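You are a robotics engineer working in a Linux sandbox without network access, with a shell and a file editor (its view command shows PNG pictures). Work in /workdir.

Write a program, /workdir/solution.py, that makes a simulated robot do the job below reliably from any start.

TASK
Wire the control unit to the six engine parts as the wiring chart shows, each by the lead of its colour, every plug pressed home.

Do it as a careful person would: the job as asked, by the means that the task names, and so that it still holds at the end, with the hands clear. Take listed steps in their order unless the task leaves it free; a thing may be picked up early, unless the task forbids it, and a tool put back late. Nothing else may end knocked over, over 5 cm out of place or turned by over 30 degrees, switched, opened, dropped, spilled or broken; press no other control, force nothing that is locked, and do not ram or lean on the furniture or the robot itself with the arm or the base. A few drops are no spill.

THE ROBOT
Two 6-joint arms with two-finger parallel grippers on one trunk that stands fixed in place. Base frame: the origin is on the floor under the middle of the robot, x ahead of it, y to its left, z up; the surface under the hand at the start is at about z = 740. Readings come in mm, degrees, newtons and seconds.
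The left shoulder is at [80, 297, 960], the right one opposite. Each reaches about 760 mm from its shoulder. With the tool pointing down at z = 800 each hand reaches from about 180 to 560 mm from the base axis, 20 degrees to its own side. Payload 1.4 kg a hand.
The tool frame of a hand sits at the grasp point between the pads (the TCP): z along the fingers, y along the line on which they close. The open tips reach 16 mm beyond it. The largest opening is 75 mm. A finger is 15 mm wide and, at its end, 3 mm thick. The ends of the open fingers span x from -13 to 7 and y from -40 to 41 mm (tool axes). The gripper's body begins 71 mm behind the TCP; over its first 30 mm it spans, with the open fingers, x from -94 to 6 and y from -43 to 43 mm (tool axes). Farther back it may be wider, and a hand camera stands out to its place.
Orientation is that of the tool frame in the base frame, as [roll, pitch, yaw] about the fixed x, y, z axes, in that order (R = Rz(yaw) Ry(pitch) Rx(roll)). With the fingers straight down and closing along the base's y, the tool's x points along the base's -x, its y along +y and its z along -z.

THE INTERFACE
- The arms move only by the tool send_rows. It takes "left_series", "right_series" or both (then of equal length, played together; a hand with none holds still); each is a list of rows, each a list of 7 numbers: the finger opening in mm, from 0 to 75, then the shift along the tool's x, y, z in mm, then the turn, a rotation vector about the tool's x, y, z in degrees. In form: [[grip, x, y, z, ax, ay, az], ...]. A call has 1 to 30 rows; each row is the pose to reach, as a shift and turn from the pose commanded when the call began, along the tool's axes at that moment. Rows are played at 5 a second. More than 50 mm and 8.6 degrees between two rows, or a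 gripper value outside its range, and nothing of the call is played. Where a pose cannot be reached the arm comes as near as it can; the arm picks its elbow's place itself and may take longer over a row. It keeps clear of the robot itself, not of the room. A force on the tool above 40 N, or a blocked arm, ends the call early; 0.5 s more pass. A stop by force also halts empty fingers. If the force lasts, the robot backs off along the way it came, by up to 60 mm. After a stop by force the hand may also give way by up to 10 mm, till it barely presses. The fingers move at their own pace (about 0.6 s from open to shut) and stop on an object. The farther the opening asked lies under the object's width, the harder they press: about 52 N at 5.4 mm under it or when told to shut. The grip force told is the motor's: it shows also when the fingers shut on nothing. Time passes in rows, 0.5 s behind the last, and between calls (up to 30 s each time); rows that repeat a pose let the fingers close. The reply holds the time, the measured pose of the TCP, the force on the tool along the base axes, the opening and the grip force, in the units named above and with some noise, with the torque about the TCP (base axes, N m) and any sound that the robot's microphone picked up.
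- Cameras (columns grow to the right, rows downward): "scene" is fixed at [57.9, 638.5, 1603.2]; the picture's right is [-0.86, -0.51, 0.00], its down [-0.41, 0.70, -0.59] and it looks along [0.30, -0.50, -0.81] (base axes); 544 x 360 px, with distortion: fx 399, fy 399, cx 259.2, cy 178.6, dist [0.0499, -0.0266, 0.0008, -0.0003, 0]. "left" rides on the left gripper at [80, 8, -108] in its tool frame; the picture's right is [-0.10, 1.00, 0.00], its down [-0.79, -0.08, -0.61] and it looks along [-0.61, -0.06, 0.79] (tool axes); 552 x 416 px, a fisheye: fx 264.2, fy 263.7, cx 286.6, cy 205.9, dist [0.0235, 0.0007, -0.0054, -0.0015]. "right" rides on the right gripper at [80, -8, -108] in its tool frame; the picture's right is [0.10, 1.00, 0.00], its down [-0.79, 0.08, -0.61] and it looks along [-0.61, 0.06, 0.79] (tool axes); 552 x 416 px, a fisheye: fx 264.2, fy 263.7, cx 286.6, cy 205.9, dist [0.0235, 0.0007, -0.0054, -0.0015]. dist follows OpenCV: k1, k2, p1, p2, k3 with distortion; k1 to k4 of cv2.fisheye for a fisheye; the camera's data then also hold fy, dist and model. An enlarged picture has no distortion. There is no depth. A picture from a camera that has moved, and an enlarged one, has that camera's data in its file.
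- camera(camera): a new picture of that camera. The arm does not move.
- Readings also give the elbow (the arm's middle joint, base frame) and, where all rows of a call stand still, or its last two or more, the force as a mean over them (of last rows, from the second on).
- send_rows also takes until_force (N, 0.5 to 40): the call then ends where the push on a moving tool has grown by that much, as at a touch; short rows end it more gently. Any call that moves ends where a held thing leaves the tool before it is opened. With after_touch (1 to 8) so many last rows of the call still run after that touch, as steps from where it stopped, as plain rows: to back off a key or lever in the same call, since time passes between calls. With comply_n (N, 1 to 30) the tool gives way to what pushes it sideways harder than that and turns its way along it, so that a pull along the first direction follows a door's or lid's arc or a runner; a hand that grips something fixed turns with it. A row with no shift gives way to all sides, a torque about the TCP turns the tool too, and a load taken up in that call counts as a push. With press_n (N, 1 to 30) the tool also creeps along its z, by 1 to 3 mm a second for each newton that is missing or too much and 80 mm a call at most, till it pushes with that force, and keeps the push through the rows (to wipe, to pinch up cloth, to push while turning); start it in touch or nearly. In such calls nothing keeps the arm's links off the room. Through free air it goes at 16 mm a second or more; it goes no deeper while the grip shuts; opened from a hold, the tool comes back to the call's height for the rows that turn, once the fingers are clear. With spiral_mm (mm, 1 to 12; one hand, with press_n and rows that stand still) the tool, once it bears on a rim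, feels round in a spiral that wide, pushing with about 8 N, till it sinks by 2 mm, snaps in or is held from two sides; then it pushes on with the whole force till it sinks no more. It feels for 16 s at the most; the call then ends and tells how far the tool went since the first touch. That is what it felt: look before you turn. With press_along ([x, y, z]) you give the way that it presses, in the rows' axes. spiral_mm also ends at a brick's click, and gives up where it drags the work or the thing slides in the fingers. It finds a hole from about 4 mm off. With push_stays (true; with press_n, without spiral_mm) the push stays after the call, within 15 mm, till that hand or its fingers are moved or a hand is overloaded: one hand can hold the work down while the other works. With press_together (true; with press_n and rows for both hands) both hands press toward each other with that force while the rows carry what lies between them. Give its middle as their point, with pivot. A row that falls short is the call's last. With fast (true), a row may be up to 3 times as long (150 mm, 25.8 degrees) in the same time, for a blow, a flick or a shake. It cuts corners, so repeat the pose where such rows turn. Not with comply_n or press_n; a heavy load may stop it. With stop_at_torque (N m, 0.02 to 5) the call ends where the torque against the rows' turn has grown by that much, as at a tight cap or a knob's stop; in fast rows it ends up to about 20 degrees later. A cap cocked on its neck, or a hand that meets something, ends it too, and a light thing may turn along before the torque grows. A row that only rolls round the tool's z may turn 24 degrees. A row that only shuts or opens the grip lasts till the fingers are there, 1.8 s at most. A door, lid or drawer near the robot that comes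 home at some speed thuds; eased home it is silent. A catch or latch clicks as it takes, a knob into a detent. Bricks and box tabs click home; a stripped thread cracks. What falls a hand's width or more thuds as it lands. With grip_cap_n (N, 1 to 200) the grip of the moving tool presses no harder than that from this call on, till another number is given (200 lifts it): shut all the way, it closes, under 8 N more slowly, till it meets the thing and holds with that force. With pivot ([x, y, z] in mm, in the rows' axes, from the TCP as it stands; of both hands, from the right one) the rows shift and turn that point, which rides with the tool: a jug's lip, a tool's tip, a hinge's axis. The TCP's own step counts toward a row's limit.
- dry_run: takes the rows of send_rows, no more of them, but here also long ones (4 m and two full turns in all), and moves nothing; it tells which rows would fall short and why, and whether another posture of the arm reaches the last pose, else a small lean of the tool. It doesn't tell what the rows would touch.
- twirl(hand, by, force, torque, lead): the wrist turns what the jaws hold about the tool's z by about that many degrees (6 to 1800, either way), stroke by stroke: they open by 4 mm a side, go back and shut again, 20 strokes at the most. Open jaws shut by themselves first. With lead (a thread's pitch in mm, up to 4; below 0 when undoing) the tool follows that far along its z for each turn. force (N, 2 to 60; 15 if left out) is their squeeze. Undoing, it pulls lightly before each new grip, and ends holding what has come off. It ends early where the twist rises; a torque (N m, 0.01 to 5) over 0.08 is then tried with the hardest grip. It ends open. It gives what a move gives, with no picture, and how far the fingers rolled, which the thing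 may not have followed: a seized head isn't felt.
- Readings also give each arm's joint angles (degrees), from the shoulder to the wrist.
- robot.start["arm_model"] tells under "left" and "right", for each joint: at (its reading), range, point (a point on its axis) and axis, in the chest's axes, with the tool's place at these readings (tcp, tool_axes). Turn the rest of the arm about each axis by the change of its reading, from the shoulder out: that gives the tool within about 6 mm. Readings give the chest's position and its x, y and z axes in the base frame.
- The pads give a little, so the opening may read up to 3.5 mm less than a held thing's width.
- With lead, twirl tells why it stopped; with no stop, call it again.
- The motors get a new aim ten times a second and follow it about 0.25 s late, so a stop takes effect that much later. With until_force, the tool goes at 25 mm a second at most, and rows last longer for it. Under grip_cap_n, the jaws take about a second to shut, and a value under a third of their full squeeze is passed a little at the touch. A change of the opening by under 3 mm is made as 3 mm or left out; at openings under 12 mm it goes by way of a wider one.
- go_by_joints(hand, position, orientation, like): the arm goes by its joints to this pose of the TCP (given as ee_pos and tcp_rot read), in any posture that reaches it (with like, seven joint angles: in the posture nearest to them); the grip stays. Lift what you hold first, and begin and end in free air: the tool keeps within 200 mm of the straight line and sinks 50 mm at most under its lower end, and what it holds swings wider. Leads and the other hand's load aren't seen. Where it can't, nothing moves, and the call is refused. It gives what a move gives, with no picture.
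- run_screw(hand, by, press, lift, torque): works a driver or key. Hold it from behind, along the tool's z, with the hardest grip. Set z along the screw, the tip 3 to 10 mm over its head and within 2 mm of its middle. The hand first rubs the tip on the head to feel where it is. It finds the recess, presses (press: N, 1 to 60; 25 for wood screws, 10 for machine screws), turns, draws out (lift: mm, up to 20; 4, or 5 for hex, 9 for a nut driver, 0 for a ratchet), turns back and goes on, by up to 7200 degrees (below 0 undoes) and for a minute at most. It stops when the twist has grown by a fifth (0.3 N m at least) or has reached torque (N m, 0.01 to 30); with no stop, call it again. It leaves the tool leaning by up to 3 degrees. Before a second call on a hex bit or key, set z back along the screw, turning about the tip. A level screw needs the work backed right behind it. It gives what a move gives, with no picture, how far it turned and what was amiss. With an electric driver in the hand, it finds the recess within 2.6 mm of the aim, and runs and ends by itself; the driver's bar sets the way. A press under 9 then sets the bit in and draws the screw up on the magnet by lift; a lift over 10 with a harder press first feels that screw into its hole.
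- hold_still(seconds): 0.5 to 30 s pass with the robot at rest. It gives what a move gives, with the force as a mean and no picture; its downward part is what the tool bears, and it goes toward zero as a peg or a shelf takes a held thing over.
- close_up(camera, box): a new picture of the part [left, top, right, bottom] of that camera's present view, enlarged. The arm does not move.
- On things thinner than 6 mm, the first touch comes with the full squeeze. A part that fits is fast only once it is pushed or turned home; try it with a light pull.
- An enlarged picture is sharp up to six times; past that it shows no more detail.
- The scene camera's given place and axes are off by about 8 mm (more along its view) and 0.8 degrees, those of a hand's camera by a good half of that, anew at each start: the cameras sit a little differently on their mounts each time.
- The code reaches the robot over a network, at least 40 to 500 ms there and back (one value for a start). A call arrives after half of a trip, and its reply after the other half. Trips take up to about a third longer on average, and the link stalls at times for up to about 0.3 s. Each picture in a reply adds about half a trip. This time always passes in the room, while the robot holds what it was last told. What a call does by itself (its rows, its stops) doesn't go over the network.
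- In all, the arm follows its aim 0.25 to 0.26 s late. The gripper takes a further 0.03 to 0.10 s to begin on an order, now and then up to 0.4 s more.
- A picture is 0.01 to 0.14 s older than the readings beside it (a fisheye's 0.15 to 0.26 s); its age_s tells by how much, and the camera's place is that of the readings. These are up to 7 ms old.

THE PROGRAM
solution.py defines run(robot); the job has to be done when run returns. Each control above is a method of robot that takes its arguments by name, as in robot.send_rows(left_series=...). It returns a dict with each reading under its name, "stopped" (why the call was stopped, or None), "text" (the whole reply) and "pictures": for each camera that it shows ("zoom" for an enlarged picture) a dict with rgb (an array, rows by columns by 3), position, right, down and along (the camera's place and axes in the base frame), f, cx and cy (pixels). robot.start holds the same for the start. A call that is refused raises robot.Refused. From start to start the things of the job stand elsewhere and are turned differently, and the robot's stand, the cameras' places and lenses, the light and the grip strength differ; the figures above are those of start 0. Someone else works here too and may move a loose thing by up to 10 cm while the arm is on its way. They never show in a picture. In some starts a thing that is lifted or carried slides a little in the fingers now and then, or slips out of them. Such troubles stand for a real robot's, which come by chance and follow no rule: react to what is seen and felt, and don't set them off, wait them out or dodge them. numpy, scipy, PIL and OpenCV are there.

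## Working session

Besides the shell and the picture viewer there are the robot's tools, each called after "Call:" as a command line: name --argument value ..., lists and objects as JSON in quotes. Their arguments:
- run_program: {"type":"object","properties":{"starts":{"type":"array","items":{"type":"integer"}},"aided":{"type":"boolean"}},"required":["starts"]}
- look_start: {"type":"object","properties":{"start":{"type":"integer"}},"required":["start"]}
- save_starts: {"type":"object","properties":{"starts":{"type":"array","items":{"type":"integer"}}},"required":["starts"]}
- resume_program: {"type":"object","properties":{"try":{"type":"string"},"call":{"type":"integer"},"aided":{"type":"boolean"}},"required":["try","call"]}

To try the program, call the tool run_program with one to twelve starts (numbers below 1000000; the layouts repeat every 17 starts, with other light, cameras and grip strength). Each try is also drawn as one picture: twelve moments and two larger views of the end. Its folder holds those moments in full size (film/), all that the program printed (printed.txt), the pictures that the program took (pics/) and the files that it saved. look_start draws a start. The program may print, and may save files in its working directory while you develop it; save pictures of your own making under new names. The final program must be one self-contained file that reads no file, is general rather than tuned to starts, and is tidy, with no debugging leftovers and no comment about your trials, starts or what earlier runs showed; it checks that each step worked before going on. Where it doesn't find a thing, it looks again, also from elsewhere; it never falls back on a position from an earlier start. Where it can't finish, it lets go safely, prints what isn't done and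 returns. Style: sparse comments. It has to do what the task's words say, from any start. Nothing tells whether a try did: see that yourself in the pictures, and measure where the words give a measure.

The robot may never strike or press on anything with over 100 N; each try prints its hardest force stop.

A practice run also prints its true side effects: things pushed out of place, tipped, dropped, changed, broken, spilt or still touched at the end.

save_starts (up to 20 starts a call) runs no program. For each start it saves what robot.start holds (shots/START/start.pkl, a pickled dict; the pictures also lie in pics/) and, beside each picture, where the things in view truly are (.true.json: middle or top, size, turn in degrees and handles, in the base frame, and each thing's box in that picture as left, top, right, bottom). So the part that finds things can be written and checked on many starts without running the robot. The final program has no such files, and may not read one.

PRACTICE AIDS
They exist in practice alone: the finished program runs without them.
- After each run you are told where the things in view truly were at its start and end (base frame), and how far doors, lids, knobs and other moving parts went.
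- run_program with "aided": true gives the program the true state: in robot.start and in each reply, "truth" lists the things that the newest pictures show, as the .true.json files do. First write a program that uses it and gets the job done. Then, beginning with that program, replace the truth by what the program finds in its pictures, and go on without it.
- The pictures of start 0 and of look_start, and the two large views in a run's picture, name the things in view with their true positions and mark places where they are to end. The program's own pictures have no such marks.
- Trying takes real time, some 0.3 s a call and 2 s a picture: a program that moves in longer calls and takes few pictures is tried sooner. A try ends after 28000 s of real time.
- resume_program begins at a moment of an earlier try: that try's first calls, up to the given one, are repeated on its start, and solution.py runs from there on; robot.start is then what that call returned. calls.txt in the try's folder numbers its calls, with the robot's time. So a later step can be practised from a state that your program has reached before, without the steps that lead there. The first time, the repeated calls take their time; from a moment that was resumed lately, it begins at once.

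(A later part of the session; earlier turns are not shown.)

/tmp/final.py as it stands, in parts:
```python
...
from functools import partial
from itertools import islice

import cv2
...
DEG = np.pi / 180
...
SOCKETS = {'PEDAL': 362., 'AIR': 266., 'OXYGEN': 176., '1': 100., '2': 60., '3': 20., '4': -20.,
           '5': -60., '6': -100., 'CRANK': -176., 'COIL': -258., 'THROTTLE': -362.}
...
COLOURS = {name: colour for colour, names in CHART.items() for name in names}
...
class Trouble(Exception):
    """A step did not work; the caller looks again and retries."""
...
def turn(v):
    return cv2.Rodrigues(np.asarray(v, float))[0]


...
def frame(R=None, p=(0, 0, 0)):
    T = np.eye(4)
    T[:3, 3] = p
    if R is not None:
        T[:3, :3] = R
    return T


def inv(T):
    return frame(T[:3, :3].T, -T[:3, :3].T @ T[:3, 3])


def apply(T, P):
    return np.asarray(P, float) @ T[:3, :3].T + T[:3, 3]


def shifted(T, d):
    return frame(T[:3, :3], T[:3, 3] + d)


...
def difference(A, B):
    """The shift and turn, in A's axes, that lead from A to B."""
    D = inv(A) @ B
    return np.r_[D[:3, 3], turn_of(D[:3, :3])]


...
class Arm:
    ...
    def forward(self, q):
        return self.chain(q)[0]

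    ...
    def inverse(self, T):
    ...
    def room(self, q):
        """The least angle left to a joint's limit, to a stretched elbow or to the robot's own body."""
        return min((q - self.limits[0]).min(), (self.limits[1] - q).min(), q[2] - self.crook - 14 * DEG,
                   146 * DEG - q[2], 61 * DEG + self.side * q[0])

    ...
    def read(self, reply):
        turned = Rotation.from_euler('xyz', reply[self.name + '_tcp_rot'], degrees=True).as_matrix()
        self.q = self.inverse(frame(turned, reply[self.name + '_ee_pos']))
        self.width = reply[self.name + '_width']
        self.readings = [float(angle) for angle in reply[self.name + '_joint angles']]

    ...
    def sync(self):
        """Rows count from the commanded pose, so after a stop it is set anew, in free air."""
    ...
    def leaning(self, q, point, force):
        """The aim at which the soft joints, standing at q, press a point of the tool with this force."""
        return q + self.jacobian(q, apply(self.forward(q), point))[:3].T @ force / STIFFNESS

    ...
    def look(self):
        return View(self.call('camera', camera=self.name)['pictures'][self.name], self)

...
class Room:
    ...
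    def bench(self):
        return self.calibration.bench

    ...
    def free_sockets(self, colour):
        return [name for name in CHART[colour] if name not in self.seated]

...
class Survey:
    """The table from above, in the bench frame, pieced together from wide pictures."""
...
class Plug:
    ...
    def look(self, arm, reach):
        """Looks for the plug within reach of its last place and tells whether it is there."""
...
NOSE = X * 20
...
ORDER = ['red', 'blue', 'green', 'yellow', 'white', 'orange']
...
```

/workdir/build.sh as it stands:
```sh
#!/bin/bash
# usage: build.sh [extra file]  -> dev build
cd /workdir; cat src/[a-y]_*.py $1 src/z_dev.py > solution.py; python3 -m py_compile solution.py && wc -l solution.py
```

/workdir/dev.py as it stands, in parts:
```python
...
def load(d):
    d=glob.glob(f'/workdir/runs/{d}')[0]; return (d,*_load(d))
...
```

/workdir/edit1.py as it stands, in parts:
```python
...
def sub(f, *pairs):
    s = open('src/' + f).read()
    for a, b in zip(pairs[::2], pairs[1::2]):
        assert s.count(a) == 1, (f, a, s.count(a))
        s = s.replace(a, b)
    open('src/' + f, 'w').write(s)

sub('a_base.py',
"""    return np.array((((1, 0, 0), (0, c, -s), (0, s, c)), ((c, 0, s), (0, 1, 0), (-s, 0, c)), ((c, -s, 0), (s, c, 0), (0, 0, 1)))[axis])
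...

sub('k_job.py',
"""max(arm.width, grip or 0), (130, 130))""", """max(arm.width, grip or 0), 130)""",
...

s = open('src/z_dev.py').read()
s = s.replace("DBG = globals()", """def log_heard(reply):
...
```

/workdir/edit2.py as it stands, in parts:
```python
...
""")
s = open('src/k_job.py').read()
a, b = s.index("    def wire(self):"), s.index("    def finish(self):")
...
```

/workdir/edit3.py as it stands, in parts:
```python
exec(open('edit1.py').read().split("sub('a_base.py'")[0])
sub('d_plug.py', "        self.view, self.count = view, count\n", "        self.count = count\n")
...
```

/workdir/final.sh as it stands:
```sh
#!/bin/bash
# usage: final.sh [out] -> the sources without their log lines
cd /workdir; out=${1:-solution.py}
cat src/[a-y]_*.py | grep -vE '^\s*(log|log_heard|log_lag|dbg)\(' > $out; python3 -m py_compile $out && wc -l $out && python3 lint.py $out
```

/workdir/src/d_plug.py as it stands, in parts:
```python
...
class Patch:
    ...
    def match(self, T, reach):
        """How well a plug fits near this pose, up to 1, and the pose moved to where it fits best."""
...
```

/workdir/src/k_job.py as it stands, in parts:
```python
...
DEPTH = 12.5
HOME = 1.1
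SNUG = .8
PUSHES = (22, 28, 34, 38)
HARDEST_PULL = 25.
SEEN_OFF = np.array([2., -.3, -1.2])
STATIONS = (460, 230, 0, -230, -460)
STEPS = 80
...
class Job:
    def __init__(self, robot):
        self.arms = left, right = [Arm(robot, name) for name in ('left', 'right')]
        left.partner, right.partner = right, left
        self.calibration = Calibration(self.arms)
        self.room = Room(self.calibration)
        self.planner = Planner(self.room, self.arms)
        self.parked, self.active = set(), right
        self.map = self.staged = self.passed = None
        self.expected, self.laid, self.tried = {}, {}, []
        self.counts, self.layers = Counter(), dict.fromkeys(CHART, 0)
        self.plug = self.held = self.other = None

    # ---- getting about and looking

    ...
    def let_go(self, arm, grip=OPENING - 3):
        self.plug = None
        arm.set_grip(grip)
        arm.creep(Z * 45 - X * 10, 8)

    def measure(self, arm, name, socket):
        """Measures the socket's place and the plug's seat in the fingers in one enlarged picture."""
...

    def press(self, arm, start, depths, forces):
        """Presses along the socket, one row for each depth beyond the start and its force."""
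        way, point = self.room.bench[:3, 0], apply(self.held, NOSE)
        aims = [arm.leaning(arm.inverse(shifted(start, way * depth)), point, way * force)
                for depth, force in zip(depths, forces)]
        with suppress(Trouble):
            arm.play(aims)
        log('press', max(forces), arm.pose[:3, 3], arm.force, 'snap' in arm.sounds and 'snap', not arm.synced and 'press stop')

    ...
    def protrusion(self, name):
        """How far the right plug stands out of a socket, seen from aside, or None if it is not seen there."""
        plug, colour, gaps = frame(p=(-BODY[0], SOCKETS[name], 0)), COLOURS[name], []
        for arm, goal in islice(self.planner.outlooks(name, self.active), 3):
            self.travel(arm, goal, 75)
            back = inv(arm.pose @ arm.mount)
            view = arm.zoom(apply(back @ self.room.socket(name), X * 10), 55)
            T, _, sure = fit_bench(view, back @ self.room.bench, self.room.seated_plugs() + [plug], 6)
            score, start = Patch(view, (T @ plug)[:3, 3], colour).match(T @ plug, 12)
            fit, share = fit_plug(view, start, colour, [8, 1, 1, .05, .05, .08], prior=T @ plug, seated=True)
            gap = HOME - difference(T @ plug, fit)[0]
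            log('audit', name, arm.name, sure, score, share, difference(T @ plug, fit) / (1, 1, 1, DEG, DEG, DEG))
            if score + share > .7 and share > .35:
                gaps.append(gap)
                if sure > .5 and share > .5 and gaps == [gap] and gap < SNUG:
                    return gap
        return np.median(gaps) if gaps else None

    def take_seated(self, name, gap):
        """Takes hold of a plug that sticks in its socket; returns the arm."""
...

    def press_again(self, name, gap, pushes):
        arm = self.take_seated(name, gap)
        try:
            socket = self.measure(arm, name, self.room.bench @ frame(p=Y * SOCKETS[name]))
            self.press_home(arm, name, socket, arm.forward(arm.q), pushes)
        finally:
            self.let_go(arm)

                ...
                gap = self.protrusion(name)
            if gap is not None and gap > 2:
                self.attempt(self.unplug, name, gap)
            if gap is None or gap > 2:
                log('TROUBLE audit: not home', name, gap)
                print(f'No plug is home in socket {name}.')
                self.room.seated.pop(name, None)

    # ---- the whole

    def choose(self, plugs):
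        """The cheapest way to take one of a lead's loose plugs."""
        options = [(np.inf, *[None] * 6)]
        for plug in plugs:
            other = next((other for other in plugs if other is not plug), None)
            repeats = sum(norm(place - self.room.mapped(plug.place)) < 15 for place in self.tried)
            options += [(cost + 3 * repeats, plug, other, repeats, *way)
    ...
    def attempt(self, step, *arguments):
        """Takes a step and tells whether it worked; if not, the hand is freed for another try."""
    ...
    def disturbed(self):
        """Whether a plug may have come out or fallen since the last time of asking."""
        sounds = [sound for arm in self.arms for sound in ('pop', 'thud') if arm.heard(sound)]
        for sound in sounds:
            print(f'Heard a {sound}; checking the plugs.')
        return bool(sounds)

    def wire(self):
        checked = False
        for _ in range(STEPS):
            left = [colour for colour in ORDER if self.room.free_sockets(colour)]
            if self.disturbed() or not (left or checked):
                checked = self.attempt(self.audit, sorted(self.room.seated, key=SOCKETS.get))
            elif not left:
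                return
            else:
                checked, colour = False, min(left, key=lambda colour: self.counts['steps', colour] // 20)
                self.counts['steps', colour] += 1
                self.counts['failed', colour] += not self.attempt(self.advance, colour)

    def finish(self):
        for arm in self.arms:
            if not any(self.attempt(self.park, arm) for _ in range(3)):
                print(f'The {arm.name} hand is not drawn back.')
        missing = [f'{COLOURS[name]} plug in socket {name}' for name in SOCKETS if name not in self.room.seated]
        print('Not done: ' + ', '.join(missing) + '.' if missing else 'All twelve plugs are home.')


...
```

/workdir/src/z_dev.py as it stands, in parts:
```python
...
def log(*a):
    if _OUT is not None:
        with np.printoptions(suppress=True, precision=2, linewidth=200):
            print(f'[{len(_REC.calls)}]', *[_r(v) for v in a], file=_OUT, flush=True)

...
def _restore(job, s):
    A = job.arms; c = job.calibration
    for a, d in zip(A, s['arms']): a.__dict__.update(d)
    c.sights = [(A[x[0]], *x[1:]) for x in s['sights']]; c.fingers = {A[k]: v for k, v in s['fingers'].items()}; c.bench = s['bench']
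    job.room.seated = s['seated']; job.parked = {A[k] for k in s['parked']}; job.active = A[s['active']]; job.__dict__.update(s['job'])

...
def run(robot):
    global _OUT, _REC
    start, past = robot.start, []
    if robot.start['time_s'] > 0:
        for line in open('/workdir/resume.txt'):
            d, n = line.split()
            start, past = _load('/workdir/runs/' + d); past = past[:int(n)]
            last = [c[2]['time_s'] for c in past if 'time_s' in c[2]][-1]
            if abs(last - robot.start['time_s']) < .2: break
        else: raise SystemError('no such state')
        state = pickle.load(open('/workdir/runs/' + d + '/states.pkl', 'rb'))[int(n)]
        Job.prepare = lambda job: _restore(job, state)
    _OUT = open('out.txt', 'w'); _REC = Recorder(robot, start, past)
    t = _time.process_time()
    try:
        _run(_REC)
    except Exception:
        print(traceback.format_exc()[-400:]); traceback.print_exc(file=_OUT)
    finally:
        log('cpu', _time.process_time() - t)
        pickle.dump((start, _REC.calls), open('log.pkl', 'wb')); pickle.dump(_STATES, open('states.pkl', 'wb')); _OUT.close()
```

```bash
cd /workdir && cat > t60.py <<'EOF'
import glob,re,sys,numpy as np
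rows=[]
for d in sorted(sum([glob.glob('runs/'+r+'_*') for r in sys.argv[1:]],[])):
    L=[k.replace('[',' ').replace(']',' ').split() for k in open(d+'/out.txt')]
    mode=None; nose=None; snap=False
    for i,w in enumerate(L):
        if len(w)<2: continue
        if w[1]=='touch': mode='first'
        if w[1]=='again': mode=None
        if w[1]=='nose': nose=list(map(float,w[2:8]))
        if w[1]=='HEARD' and w[2]=='snap': snap=int(w[0])
        if w[1]=='press' and w[2]=='22.0' and mode=='first':
            nxt=next((list(map(float,v[2:8])) for v in L[i+1:i+5] if len(v)>2 and v[1]=='nose'),None)
            rows.append((d[5:].replace('_start',':'),int(w[0]),snap==int(w[0]),nose,nxt)); mode=None
ok=np.array([r[2] for r in rows]); N=np.array([r[3] for r in rows])
print(len(rows),ok.sum())
print('ok pct',np.percentile(N[ok],[2,16,50,84,98],axis=0).round(1))
for r in rows:
    if not r[2]: print(r[0],r[1],r[3],r[4])
for lo,hi in((-9,-4),(-4,-3),(-3,-2),(-2,-1),(-1,1),(1,2),(2,3),(3,9)):
    m=(N[:,4]>lo)&(N[:,4]<=hi); print(lo,hi,m.sum(),(~ok[m]).sum())
EOF
python3 t60.py 038 042 045 046
```

```text
622 577
ok pct [[ 2.2 -1.6 -0.7 -1.  -2.4 -0.8]
 [ 3.6 -0.8 -0.1 -0.5 -1.3 -0.2]
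 [ 4.4 -0.1  0.2 -0.1 -0.8  0.1]
 [ 5.4  0.4  0.4  0.3 -0.3  0.5]
 [ 6.8  1.   0.9  1.1  0.4  1.1]]
038:104 359 [3.36, -1.52, -0.18, 1.24, 0.07, 0.33] [3.87, -0.31, -0.15, 1.3, 1.52, 1.06]
038:104 378 [2.55, -0.26, 0.19, 2.06, 1.06, -0.04] [2.93, 1.69, -1.1, 2.29, 2.25, 0.59]
038:104 397 [4.55, -0.89, 0.21, 0.23, -4.82, -0.48] [8.54, -0.33, 0.21, 0.45, -3.12, -0.23]
038:104 738 [5.46, -0.3, 1.54, 0.43, -1.35, -0.52] [9.4, 1.14, -0.95, 0.21, -0.86, 0.05]
038:104 1055 [4.72, 0.9, 0.13, -1.2, -2.33, 0.05] [4.7, 0.94, -0.1, -1.34, -1.11, 0.54]
038:104 1072 [5.33, 0.08, -0.59, -0.28, -0.51, -0.49] [8.07, 0.73, -0.57, -0.63, 1.45, 0.02]
038:147 1169 [4.54, -0.21, 0.45, 0.38, -1.73, 0.57] [9.8, 0.07, 0.28, 0.45, -1.48, 0.26]
038:147 1306 [1.67, -0.54, 0.86, -0.58, 1.45, -0.15] [7.38, -0.31, 0.9, -0.61, 1.31, -0.67]
038:63 722 [4.02, 0.53, 0.2, -1.59, 0.94, -0.01] [4.83, 0.06, -0.0, -1.88, 2.42, -0.47]
038:64 185 [5.3, -0.4, -0.7, -0.38, -0.59, 0.44] [9.98, -0.44, -1.08, -0.31, 5.87, -0.14]
038:78 975 [4.97, 0.49, -1.06, 0.26, -0.06, 0.06] [8.14, 1.43, -0.93, 0.62, 0.72, 0.39]
038:92 288 [4.36, -0.29, 0.33, -0.68, -0.66, -0.44] [9.97, 0.15, 0.36, -0.64, -1.01, -0.44]
042:164 819 [4.45, 0.37, -0.0, -0.41, -0.18, 0.08] [9.78, 0.26, -0.24, -0.33, 0.51, -0.09]
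042:69 265 [4.11, 0.32, 0.37, -1.16, -1.31, 0.36] [10.38, 0.26, 0.21, -1.37, -0.62, 0.35]
042:69 999 [3.2, -1.45, 0.54, -0.21, -0.4, 0.57] [4.2, -0.08, -0.02, -0.52, 0.91, 1.61]
042:71 190 [3.52, -1.66, 0.25, 1.56, -0.41, -0.25] [5.64, -0.39, 0.16, 1.9, 0.77, -0.01]
042:80 768 [4.34, 0.73, 0.54, 0.0, -0.68, 0.02] [4.04, 0.8, 0.44, -1.03, 0.73, 0.56]
045:111 866 [3.1, -0.83, 0.76, 0.29, -1.38, -0.47] [-11.19, -0.92, -4.58, 0.41, 2.27, -1.24]
045:111 882 [5.07, -0.66, 0.23, -0.08, -4.77, 0.0] [8.39, 0.21, 0.16, -0.12, -4.62, -0.14]
045:112 645 [3.63, -0.34, 0.32, -0.07, -0.71, 0.05] [8.76, 0.05, 0.13, -0.02, 0.08, -0.01]
045:155 1306 [5.08, -0.51, -0.44, 1.25, 0.7, 0.32] [11.92, 2.0, -1.03, 1.31, 3.85, 0.79]
045:181 875 [3.42, -2.2, 0.77, -0.39, -2.35, -0.52] [3.93, 1.65, -2.73, -0.65, -0.83, -0.02]
045:181 892 [3.9, -1.63, 1.1, 0.13, -0.39, -0.12] [3.47, 0.35, -0.06, 0.27, 1.61, 0.67]
045:181 912 [3.9, -0.65, 0.86, 0.46, -6.82, 0.08] [3.63, 0.9, -3.48, 0.03, -4.95, 0.68]
045:181 929 [3.75, -1.44, 1.38, 0.1, -5.26, -1.2] [4.05, 0.95, -0.38, 0.15, -3.35, -0.23]
045:181 1212 [4.96, -0.68, 1.34, 1.29, -1.72, -0.28] [6.49, 0.25, -0.93, 1.52, 0.18, -0.28]
045:74 617 [1.82, -0.99, -0.79, 0.2, 0.1, 0.43] [1.67, 0.36, -0.57, 0.01, 1.52, 0.59]
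045:76 171 [4.01, -0.01, -0.4, 0.55, -1.79, 1.21] [9.93, -0.02, -0.36, 0.22, -1.91, 0.48]
045:76 232 [2.25, -0.06, -0.62, 0.05, -0.33, 0.73] [2.24, 0.41, -1.89, -0.85, 1.0, 1.59]
045:76 249 [4.47, -1.45, 0.3, -0.09, -0.21, -0.09] [6.97, -2.1, 0.17, -0.14, 0.38, -0.42]
045:76 1269 [2.97, -1.45, 1.09, -1.37, 0.23, -0.16] [1.56, -1.75, -8.32, -1.66, 2.41, 0.32]
045:84 792 [2.04, 0.1, 0.83, -0.7, 1.34, 0.5] [1.64, 0.24, 0.81, -0.09, 3.27, 0.97]
045:84 809 [2.62, -1.22, 0.95, -0.56, -0.86, 0.96] [2.35, -0.59, 0.67, -0.59, 1.03, 2.0]
045:84 827 [3.54, -0.45, 0.43, 0.92, -7.58, -0.6] [3.09, 0.49, 0.07, 1.25, -5.54, 0.09]
045:84 961 [5.92, -0.81, 1.49, -0.84, -2.52, -0.48] [7.29, 0.21, -0.78, -0.62, -1.11, 0.01]
045:97 610 [3.94, -1.69, -1.41, 0.16, -0.54, 0.31] [4.53, 0.26, -0.09, -0.34, 0.74, 0.91]
045:97 851 [1.39, -0.08, -1.38, 2.53, -0.1, 0.32] None
046:213 344 [4.58, -1.1, 0.83, -0.63, 1.11, 0.34] [6.29, -1.76, -0.58, -0.22, 11.33, 0.32]
046:214 285 [2.86, -1.21, 0.73, -0.23, -0.88, 0.41] [2.66, -0.14, -1.94, -0.61, 1.12, 1.21]
046:214 302 [2.73, -0.96, 0.32, 0.13, -0.29, 0.05] [2.65, -0.49, -4.93, -0.17, 1.46, 0.75]
046:214 319 [2.76, -0.77, 0.28, -0.06, -0.33, 0.08] [2.71, 0.37, -3.02, -0.27, 1.26, 0.91]
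046:214 336 [2.93, -0.34, 0.64, 0.16, -0.38, 0.47] [2.62, -2.18, -6.57, -0.21, 1.74, 0.81]
046:214 644 [4.45, -0.32, 0.03, -0.11, -0.32, 0.15] [9.86, 0.28, -0.43, -0.03, 0.42, -0.23]
046:214 1070 [3.41, -1.37, 1.19, 0.21, -1.81, 1.15] [3.5, -0.32, -0.17, 0.06, -0.01, 2.0]
046:219 875 [2.84, 0.95, 0.68, -2.72, 0.19, 0.36] [2.65, 0.48, 0.71, -3.13, 1.96, 0.52]
-9 -4 6 5
-4 -3 2 0
-3 -2 25 3
-2 -1 174 7
-1 1 409 26
1 2 5 4
2 3 1 0
3 9 0 0
```

```bash
cd /workdir && cat > t61.py <<'EOF'
import glob,re,sys,numpy as np,collections
by=collections.defaultdict(list); runs=collections.defaultdict(list)
for d in sorted(sum([glob.glob('runs/'+r+'_*') for r in sys.argv[1:]],[])):
    prev=None
    for l in open(d+'/out.txt'):
        m=re.match(r'\[(\d+)\] audit (\S+) (\w+) (\S+) (\S+) (\S+) \[(.*)\]',l)
        if m:
            if prev!=m[2] and float(m[6])>.35: 
                v=list(map(float,m[7].split())); by[m[2],m[3][0]].append((1.1-v[0],v[1],v[2],v[4],v[5],float(m[6]))); runs[d].append((m[2],1.1-v[0]))
            prev=m[2]
        elif 'TROUBLE' in l or 'STEP' in l: prev=None
for k,v in sorted(by.items()):
    v=np.array(v)
    if len(v)>3: print(k,len(v),np.percentile(v[:,0],[2,10,25,50,75,90,97]).round(2),np.median(v[:,1:],0).round(2))
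A=np.vstack([v for k,v in by.items() if k[0].isdigit()]); B=np.vstack([v for k,v in by.items() if not k[0].isdigit()])
e=np.arange(-1,2.01,.2)
print(e.round(1)); print(np.histogram(A[:,0],e)[0]); print(np.histogram(B[:,0],e)[0])
for X in A,B:
    for lo,hi in((0,1),(1,2),(2,3),(3,9)):
        t=np.hypot(X[:,3],X[:,4]); m=(t>=lo)&(t<hi)&(X[:,0]<1.5); print(lo,hi,m.sum(),np.percentile(X[m,0],[5,25,50,75,95]).round(2))
EOF
python3 t61.py 038 042 045 046
```

```text
('1', 'l') 31 [-0.58 -0.48 -0.42 -0.33 -0.11  0.22  0.56] [-0.27 -0.48 -0.45  0.33  0.81]
('1', 'r') 26 [-0.57 -0.41 -0.38 -0.27 -0.07  0.35  0.92] [ 0.32 -0.17 -0.64 -0.11  0.74]
('2', 'l') 25 [-0.4  -0.22 -0.11  0.    0.33  1.28  2.28] [-0.13 -0.25 -0.69 -0.34  0.62]
('2', 'r') 40 [-0.43 -0.31 -0.21 -0.08  0.15  0.35  1.56] [ 0.18 -0.03 -0.68 -0.37  0.64]
('3', 'l') 9 [-0.57 -0.54 -0.52 -0.3  -0.11  0.08  0.19] [-0.45 -0.43 -0.91  1.17  0.82]
('3', 'r') 44 [-0.7  -0.64 -0.59 -0.47 -0.36 -0.31 -0.24] [ 0.27 -0.5  -0.62 -0.57  0.81]
('4', 'l') 11 [-0.55 -0.31 -0.26  0.1   0.2   0.52  1.95] [-0.3  -0.34 -0.1  -0.19  0.7 ]
('4', 'r') 44 [-0.66 -0.58 -0.45 -0.33 -0.23 -0.07 -0.02] [ 0.24 -0.35 -0.32 -0.12  0.71]
('5', 'l') 5 [-0.47 -0.43 -0.36 -0.34 -0.23  0.03  0.15] [-0.22 -0.38 -0.01  0.36  0.68]
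('5', 'r') 44 [-0.81 -0.75 -0.66 -0.57 -0.49 -0.43 -0.29] [ 0.3  -0.52 -0.46 -0.24  0.82]
('6', 'l') 7 [-0.35 -0.33 -0.29 -0.15  0.02  0.23  0.39] [-0.45 -0.3   0.12  0.81  0.75]
('6', 'r') 45 [-0.54 -0.5  -0.44 -0.39 -0.34 -0.27 -0.16] [ 0.41 -0.72 -0.56 -0.17  0.96]
('AIR', 'l') 57 [-0.27 -0.18 -0.09  0.01  0.15  0.32  1.24] [-0.45 -0.4   0.55  0.43  0.74]
('COIL', 'r') 48 [-0.39 -0.22 -0.17 -0.02  0.15  0.5   1.02] [ 0.71 -0.48  0.46 -0.16  0.89]
('CRANK', 'l') 9 [-0.38 -0.32 -0.24 -0.07  0.28  0.69  0.82] [-0.44 -0.16  0.13  1.1   0.73]
('CRANK', 'r') 47 [-0.13 -0.1  -0.08  0.07  0.11  0.35  0.74] [ 0.46 -0.37 -0.04 -0.99  0.82]
('OXYGEN', 'l') 57 [-0.06  0.01  0.08  0.17  0.3   1.73  2.63] [-0.3  -0.13  0.48  0.21  0.67]
('OXYGEN', 'r') 7 [-0.04 -0.03 -0.02 -0.02  0.07  0.19  0.31] [ 0.26 -0.38  0.13 -0.2   0.77]
('PEDAL', 'l') 66 [-0.26 -0.16  0.05  0.16  0.32  0.9   1.78] [-0.38  0.12  0.73 -0.    0.62]
('THROTTLE', 'r') 53 [-0.57 -0.29 -0.17 -0.05  0.12  0.72  1.68] [0.41 0.01 0.65 0.38 0.6 ]
[-1.  -0.8 -0.6 -0.4 -0.2 -0.   0.2  0.4  0.6  0.8  1.   1.2  1.4  1.6
  1.8  2. ]
[  1  29  97 104  46  28   9   5   0   4   1   0   0   1   2]
[  0   1   2  27 102 117  53  12   3   7   1   4   1   6   4]
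0 1 201 [-0.68 -0.52 -0.4  -0.27  0.  ]
1 2 107 [-0.59 -0.43 -0.27 -0.03  0.29]
2 3 13 [-0.21 -0.11  0.09  0.29  0.64]
3 9 3 [0.84 0.85 0.85 0.88 0.9 ]
0 1 175 [-0.22 -0.07  0.04  0.18  0.37]
1 2 124 [-0.27 -0.08  0.06  0.19  0.6 ]
2 3 25 [-0.27 -0.17  0.13  0.46  1.07]
3 9 5 [-0.29  0.17  0.18  0.9   1.16]
```

```bash
cd /workdir && cat > edit4.py <<'EOF'
exec(open('edit1.py').read().split("sub('a_base.py'")[0])
sub('k_job.py',
"""HOME = 1.1
SNUG = .8
""", """SNUG = .7
""",
"""PUSHES = (22, 28, 34, 38)
""", """PUSHES = (22, 28, 34, 38)
ROCKING = np.array([(0, 0, 0), (0, 2.5, 0), (0, -2.5, 0), (0, 0, 0), (0, 0, 2), (0, 0, -2), (0, 0, 0)]) * DEG
""",
"""    def press(self, arm, start, depths, forces):
        \"\"\"Presses along the socket, one row for each depth beyond the start and its force.\"\"\"
        way, point = self.room.bench[:3, 0], apply(self.held, NOSE)
        aims = [arm.leaning(arm.inverse(shifted(start, way * depth)), point, way * force)
                for depth, force in zip(depths, forces)]
""", """    def press(self, arm, start, depths, forces, turns=repeat((0, 0, 0))):
        \"\"\"Presses along the socket, one row for each depth beyond the start, its force and its turn about the nose.\"\"\"
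        way, nose = self.room.bench[:3, 0], self.held @ frame(p=NOSE)
        aims = [arm.leaning(arm.inverse(shifted(start @ nose @ frame(turn(v)) @ inv(nose), way * depth)),
                            nose[:3, 3], way * force) for depth, force, v in zip(depths, forces, turns)]
""",
"""            gap = HOME - difference(T @ plug, fit)[0]
""", """            gap = (1.45 if name.isdigit() else 1.1) - difference(T @ plug, fit)[0]
""")
sub('a_base.py', "from itertools import islice\n", "from itertools import islice, repeat\n")
s = open('src/k_job.py').read()
a, b = s.index("    def press_again(self"), s.index("    # ---- the whole")
s = s[:a] + '''    def press_again(self, name, gap, push):
        """Squares a plug in its socket and rocks it under the push, since a cocked one jams."""
        arm = self.take_seated(name, gap)
        try:
            socket = self.measure(arm, name, self.room.bench @ frame(p=Y * SOCKETS[name]))
            square = np.clip(difference(arm.pose @ self.held, socket)[3:], -6 * DEG, 6 * DEG)
            rocks = square + np.vstack([np.linspace(a, b, 3)[1:] for a, b in zip(ROCKING, ROCKING[1:])])
            turns = np.r_[np.linspace(0 * square, square, 4), [square] * 5, rocks, [square] * 7]
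            forces = np.r_[np.linspace(1, 6, 4), np.linspace(9, push, 5), [push] * len(rocks), np.linspace(push, 0, 6), 0]
            depths = np.minimum(np.arange(len(forces)) / 2, max(gap + 1, 3))
            self.press(arm, arm.forward(arm.q), depths, forces, turns)
            log('after', self.measure(arm, name, socket) is None)
        finally:
            self.let_go(arm)

    def is_home(self, name, gap):
        """Whether a plug counts as home; one that has been pressed again and again is allowed a little more."""
        return gap is not None and gap < np.interp(self.counts['again', name], (0, 1, 3, 6), (SNUG, .9, 1, 2))

    def mend(self, name, gap):
        """Presses a plug that stands out of its socket home, or else takes it out."""
        for push in PUSHES[:3]:
            if gap is None:
                break
            log('TROUBLE audit', name, gap)
            print(f'Pressing the plug in socket {name} again.')
            self.room.seated[name] = COLOURS[name]
            self.counts['again', name] += 1
            self.attempt(self.press_again, name, max(gap, 0), push)
            gap = self.protrusion(name)
            if self.is_home(name, gap):
                return
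        if gap is not None:
            self.attempt(self.unplug, name, gap)
        log('TROUBLE audit: not home', name, gap)
        print(f'No plug is home in socket {name}.')
        self.room.seated.pop(name, None)

    def audit(self, names):
        """Looks whether plugs are home in these sockets. Mending one may loosen another, so it calls for a new look."""
        for name in names:
            gap = self.protrusion(name)
            if name not in self.room.seated or not self.is_home(name, gap):
                self.checked = False
                self.mend(name, gap)

''' + s[b:]
a, b = s.index("    def wire(self):"), s.index("    def finish(self):")
s = s[:a] + '''    def wire(self):
        for _ in range(STEPS):
            left = [colour for colour in ORDER if self.room.free_sockets(colour)]
            if self.disturbed() or not (left or self.checked):
                self.checked = not left
                if not self.attempt(self.audit, sorted(self.room.seated, key=SOCKETS.get)):
                    self.checked = False
            elif not left:
                return
            else:
                colour = min(left, key=lambda colour: self.counts['steps', colour] // 20)
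                self.counts['steps', colour] += 1
                self.counts['failed', colour] += not self.attempt(self.advance, colour)

''' + s[b:]
s = s.replace("""        self.plug = self.held = self.other = None
""", """        self.plug = self.held = self.other = None
        self.checked = False
""", 1)
open('src/k_job.py', 'w').write(s)
s = open('src/z_dev.py').read()
s = s.replace("""        state = pickle.load(open('/workdir/runs/' + d + '/states.pkl', 'rb'))[int(n)]
        Job.prepare = lambda job: _restore(job, state)
""", """        states = pickle.load(open('/workdir/runs/' + d + '/states.pkl', 'rb'))
        known = max(k for k in states if k <= int(n))
        def prepare(job):
            _restore(job, states[known])
            if known != int(n):
                c = [c for c in past if c[0] == 'send_rows'][-1]
                for a in job.arms: a.read(c[2]); a.aim = a.q.copy(); a.synced = False
                job.active = job.arms[int('right_series' in c[1])]; job.parked = {job.active.partner}; job.active.sync()
            job.map = Survey(job.room)
            if 'scenario' in globals(): scenario(job)
        Job.prepare = prepare
""")
open('src/z_dev.py', 'w').write(s)
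EOF
python3 edit4.py; ./final.sh /tmp/final.py
cat > x6.py <<'EOF'
def scenario(job):
    job.audit(['OXYGEN'])
    raise Trouble('end of scenario')
EOF
./build.sh x6.py; grep -n "STEP audit" runs/042_start164/out.txt; cat >> resume.txt <<'EOF'
046_start214 1132
EOF
cat resume.txt
```

```text
2337 /tmp/final.py
line 2180 122
unused top ['run']
unused methods []
unused attrs set()
2485 solution.py
433:[822] STEP audit
495:[905] STEP audit
781:[1321] STEP audit
042_start69 1047
042_start69 926
042_start69 964
046_start214 1132
```

```bash
cd /workdir && echo "042_start164 846" >> resume.txt && grep -n "^\[8[2-6]" runs/042_start164/out.txt | cut -c1-110 | head -24
```

```text
430:[820] held 0.7 0.81 0.81 [ 0.31 -0.02 -0.13  0.04 -0.31  0.08] 19.0
431:[820] bench 0.9 [-1.77 -0.02 -0.33 -0.04  0.15  0.03]
432:[820] nose [ 9.78  0.26 -0.24] [-0.33  0.51 -0.09] [-4.1 -0.2 -0.2]
433:[822] STEP audit
434:[824] audit OXYGEN left 0.76 0.64 0.89 [-1.54 -1.14  0.15  0.99  2.72 -0.72]
435:[826] audit OXYGEN left 0.72 0.69 0.73 [-1.72  1.01  0.3  -0.9   3.14 -1.05]
436:[828] audit OXYGEN left 0.99 0.69 0.82 [-1.25 -1.02 -0.02 -0.11  3.11 -0.53]
437:[828] TROUBLE audit OXYGEN 2.64
438:[830] sight 0.88 [-0.34 -1.21 -0.06  0.04  1.12 -0.14]
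439:[835] again 19.1 [ 0.05  0.61 -0.51]
440:[836] held 0.55 0.61 0.98 [ 4.64  0.55  1.5  -0.33  2.08 -1.04] 19.1
441:[836] bench 0.95 [ 0.04 -0.01  0.71 -0.05  0.04 -0.01]
442:[836] nose [ 9.7   1.38 -0.24] [-0.23  3.54 -0.56] [-3.9  0.4  0.7]
443:[837] press 22.0 [ 0.6  -1.   -0.21] [-2.6 -1.   4.4] False
444:[838] held 0.65 1.0 1.0 [ 0.2  -0.11 -0.11 -0.23  0.02 -0.32] 19.1
445:[838] bench 0.95 [ 0.01 -0.   -0.19 -0.01  0.05  0.01]
446:[838] nose [10.5   0.09 -0.33] [-0.46  3.46 -0.98] [-2.6 -1.   4.4]
447:[842] audit OXYGEN left 0.75 0.61 0.88 [-0.78 -1.4   0.32  1.67  4.11 -0.16]
448:[844] audit OXYGEN left 0.7 0.62 0.89 [-0.72  1.38  0.35 -3.05  3.39 -1.57]
449:[846] audit OXYGEN left 0.98 0.64 0.88 [-0.33 -1.26  0.08  0.73  4.22 -0.22]
450:[846] TROUBLE audit OXYGEN 1.82
451:[848] sight 0.89 [-0.48 -1.12 -0.35  0.04  1.07 -0.17]
452:[853] again 19.1 [-0.5   0.23 -0.59]
453:[854] held 0.52 0.63 0.98 [ 4.81  0.53  1.74 -0.26  3.4  -0.68] 19.1
```

Call:
resume_program --try "046_start214" --call 1132

```text
start 214: the program ran to its end; ended at 1879 s after 24 calls; force stops 0; side effects: none; picture: runs/047_start214/film.png
truly, at the start (base frame, mm): blue lead middle [377.0, -283.0, 746.0]; blue plug middle [414.0, -159.0, 751.0], turned -26.0 degrees; blue plug middle [444.0, -173.0, 747.0], turned -22.0 degrees; red lead middle [407.0, -4.0, 764.0]; red plug middle [399.0, 106.0, 747.0], turned -30.0 degrees; red plug middle [439.0, 83.0, 747.0], turned -30.0 degrees; yellow lead middle [397.0, -202.0, 743.0]; yellow plug middle [375.0, -74.0, 747.0], turned -4.0 degrees; yellow plug middle [422.0, -75.0, 747.0], turned -1.0 degrees; green lead middle [390.0, 431.0, 743.0]; green plug middle [319.0, 322.0, 747.0], turned 157.0 degrees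; green plug middle [361.0, 304.0, 747.0], turned 157.0 degrees; orange lead middle [363.0, 136.0, 743.0]; orange plug middle [304.0, 20.0, 747.0], turned 163.0 degrees; orange plug middle [348.0, 7.0, 747.0], turned 163.0 degrees; white lead middle [478.0, 424.0, 743.0]
truly, at the end (base frame, mm): blue lead middle [435.0, 293.0, 770.0]; blue plug middle [529.0, 356.0, 788.0], turned -89.0 degrees; blue plug middle [529.0, 190.0, 788.0], turned -90.0 degrees; red lead middle [479.0, 308.0, 779.0]; red plug middle [529.0, 151.0, 788.0], turned -93.0 degrees; red plug middle [528.0, 451.0, 788.0], turned -87.0 degrees; yellow lead middle [411.0, 13.0, 766.0]; yellow plug middle [529.0, 110.0, 788.0], turned -90.0 degrees; yellow plug middle [529.0, -86.0, 788.0], turned -90.0 degrees; green lead middle [412.0, 159.0, 765.0]; green plug middle [529.0, 70.0, 789.0], turned -91.0 degrees; green plug middle [529.0, 266.0, 788.0], turned -90.0 degrees; orange lead middle [427.0, -118.0, 774.0]; orange plug middle [529.0, -272.0, 788.0], turned -91.0 degrees; orange plug middle [529.0, 30.0, 788.0], turned -90.0 degrees; white lead middle [408.0, -89.0, 767.0]
Pressing the plug in socket OXYGEN again.
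Giving up: end of scenario.
All twelve plugs are home.
```

Call:
resume_program --try "042_start164" --call 846

```text
start 164: the program ran to its end; ended at 1608 s after 24 calls; force stops 2, the hardest at 40 N; side effects: none; picture: runs/048_start164/film.png
truly, at the start (base frame, mm): blue lead middle [486.0, -127.0, 781.0]; blue plug middle [438.0, -32.0, 747.0], turned 29.0 degrees; blue plug middle [478.0, -10.0, 747.0], turned 29.0 degrees; red lead middle [387.0, -37.0, 743.0]; red plug middle [397.0, 93.0, 747.0], turned -14.0 degrees; red plug middle [442.0, 81.0, 747.0], turned -14.0 degrees; yellow lead middle [332.0, -221.0, 743.0]; yellow plug middle [259.0, -113.0, 747.0], turned 24.0 degrees; yellow plug middle [301.0, -94.0, 747.0], turned 24.0 degrees; green lead middle [313.0, 415.0, 743.0]; green plug middle [252.0, 300.0, 747.0], turned 162.0 degrees; green plug middle [296.0, 286.0, 747.0], turned 162.0 degrees; orange lead middle [270.0, 162.0, 743.0]; orange plug middle [263.0, 32.0, 747.0], turned -173.0 degrees; orange plug middle [308.0, 38.0, 747.0], turned -173.0 degrees; white lead middle [467.0, 362.0, 769.0]
truly, at the end (base frame, mm): blue lead middle [415.0, 308.0, 798.0]; blue plug middle [478.0, 355.0, 788.0], turned -88.0 degrees; blue plug middle [478.0, 191.0, 788.0], turned -93.0 degrees; red lead middle [379.0, 298.0, 763.0]; red plug middle [477.0, 450.0, 787.0], turned -85.0 degrees; red plug middle [479.0, 150.0, 787.0], turned -90.0 degrees; yellow lead middle [329.0, -222.0, 743.0]; yellow plug middle [259.0, -113.0, 747.0], turned 24.0 degrees; yellow plug middle [282.0, -105.0, 747.0], turned 33.0 degrees; green lead middle [327.0, 195.0, 753.0]; green plug middle [365.0, 25.0, 747.0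], turned -151.0 degrees; green plug middle [479.0, 266.0, 788.0], turned -90.0 degrees; orange lead middle [391.0, -436.0, 744.0]; orange plug middle [276.0, -381.0, 747.0], turned -126.0 degrees; orange plug middle [301.0, -338.0, 747.0], turned -133.0 degrees; white lead middle [461.0, -329.0, 750.0]
Pressing the plug in socket OXYGEN again.
Giving up: end of scenario.
Not done: yellow plug in socket 3, green plug in socket 4, orange plug in socket 5, white plug in socket 6, yellow plug in socket CRANK, white plug in socket COIL, orange plug in socket THROTTLE.
```

```bash
cd /workdir; for r in 047_start214 048_start164; do cut -c1-130 runs/$r/out.txt; python3 - <<EOF
import pickle
s,c=pickle.load(open('runs/$r/log.pkl','rb'))
for i,(n,k,r) in enumerate(c,1):
    if r.get('stopped') and i>len(c)-30: print(i,r['stopped'][:90])
EOF
done
```

```text
[1133] STEP audit
[1135] audit OXYGEN left 0.8 0.65 0.63 [-0.53  0.58 -0.61 -0.72 -3.94 -0.9 ]
[1137] audit OXYGEN left 0.71 0.68 0.63 [-0.6  -0.4  -0.59  0.77 -3.81  1.84]
[1139] audit OXYGEN left 0.98 0.67 0.59 [-0.33  0.47 -0.74 -1.   -1.66 -2.92]
[1139] TROUBLE audit OXYGEN 1.63
[1141] sight 0.9 [-0.26 -1.56 -0.59  0.1   1.05 -0.13]
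[1146] again 19.1 [-1.05  0.17 -1.4 ]
[1147] held 0.55 0.53 0.8 [ 7.33  0.55 -0.94 -0.39 -7.23  0.41] 19.1
[1147] bench 0.9 [ 0.2  -0.    0.36  0.01  0.06 -0.01]
[1147] nose [12.03  1.48  0.34] [-0.25 -5.85  0.8 ] [-3.5 -1.   1.6]
[1148] press 22.0 [513.64 266.15 800.84] [-1.2 -0.5 -2.7] False press stop
[1149] held 0.67 0.76 0.76 [ 0.05  0.06  0.03  0.01 -0.12  0.02] 19.1
[1149] bench 0.91 [-0.09 -0.02  0.84 -0.06  0.14  0.05]
[1149] nose [12.64  1.   -0.36] [ 0.3  -0.43 -0.32] [-1.2 -0.5 -2.7]
[1149] after False
[1154] audit OXYGEN left 0.74 0.68 0.67 [ 1.03 -0.4  -0.04  0.8   0.38 -0.15]
[1156] cpu 2.35
1148 stopped in row 15 (left hand): the arm was blocked; the commanded pose is now the measured
[847] STEP audit
[849] audit OXYGEN left 0.76 0.62 0.88 [-0.8  -1.37  0.41  1.65  4.01 -0.27]
[851] audit OXYGEN left 0.7 0.62 0.93 [-0.72  1.4   0.32 -3.12  3.48 -1.57]
[853] audit OXYGEN left 0.96 0.63 0.88 [-0.53 -1.09  0.2   0.29  4.41  0.01]
[853] TROUBLE audit OXYGEN 1.82
[855] sight 0.9 [-0.71 -1.33 -0.31  0.06  1.13 -0.21]
[860] again 19.1 [ 0.14 -0.09 -0.68]
[861] held 0.51 0.79 0.98 [ 4.3   0.56  1.68 -0.28  3.    0.11] 19.1
[861] bench 1.0 [ 0.08 -0.    0.44 -0.01  0.05 -0.  ]
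[861] nose [10.18  1.17 -0.36] [0.01 4.56 0.6 ] [-4.   0.   1.2]
[862] HEARD snap
[863] press 22.0 [462.35 272.49 795.52] [0.3 0.  0.2] snap False
[864] held 0.64 0.98 0.98 [-0.74  0.05  0.21 -0.07  0.23 -0.01] 19.1
[864] bench 1.0 [-0.02  0.03  0.15  0.07  0.06 -0.06]
[864] nose [12.16 -0.16  0.42] [-0.08 -0.2  -0.27] [0.3 0.  0.2]
[864] after False
[868] audit OXYGEN left 0.73 0.69 0.68 [ 1.02 -0.09 -0.12  0.64  0.42  0.6 ]
[870] cpu 2.22
```

```bash
cd /workdir && cat > edit5.py <<'EOF'
exec(open('edit1.py').read().split("sub('a_base.py'")[0])
sub('k_job.py',
"""            forces = np.r_[np.linspace(1, 6, 4), np.linspace(9, push, 5), [push] * len(rocks), np.linspace(push, 0, 6), 0]
""", """            forces = np.interp(np.arange(len(turns)), (0, 3, 8, 9 + len(rocks), len(turns) - 2), (1, 6, push, push, 0))
""",
"""            log('after', self.measure(arm, name, socket) is None)
""", "")
EOF
python3 edit5.py; ./final.sh /tmp/final.py; ./build.sh; mkdir -p old/src049 && cp src/* old/src049/; python3 -c "
for n in (221,229,234,235,237,232,223,231,230,236,228,233): print(n,n%17,end='; ')"
```

```text
2337 /tmp/final.py
unused top ['run']
unused methods []
unused attrs set()
2481 solution.py
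221 0; 229 8; 234 13; 235 14; 237 16; 232 11; 223 2; 231 10; 230 9; 236 15; 228 7; 233 12; 
```

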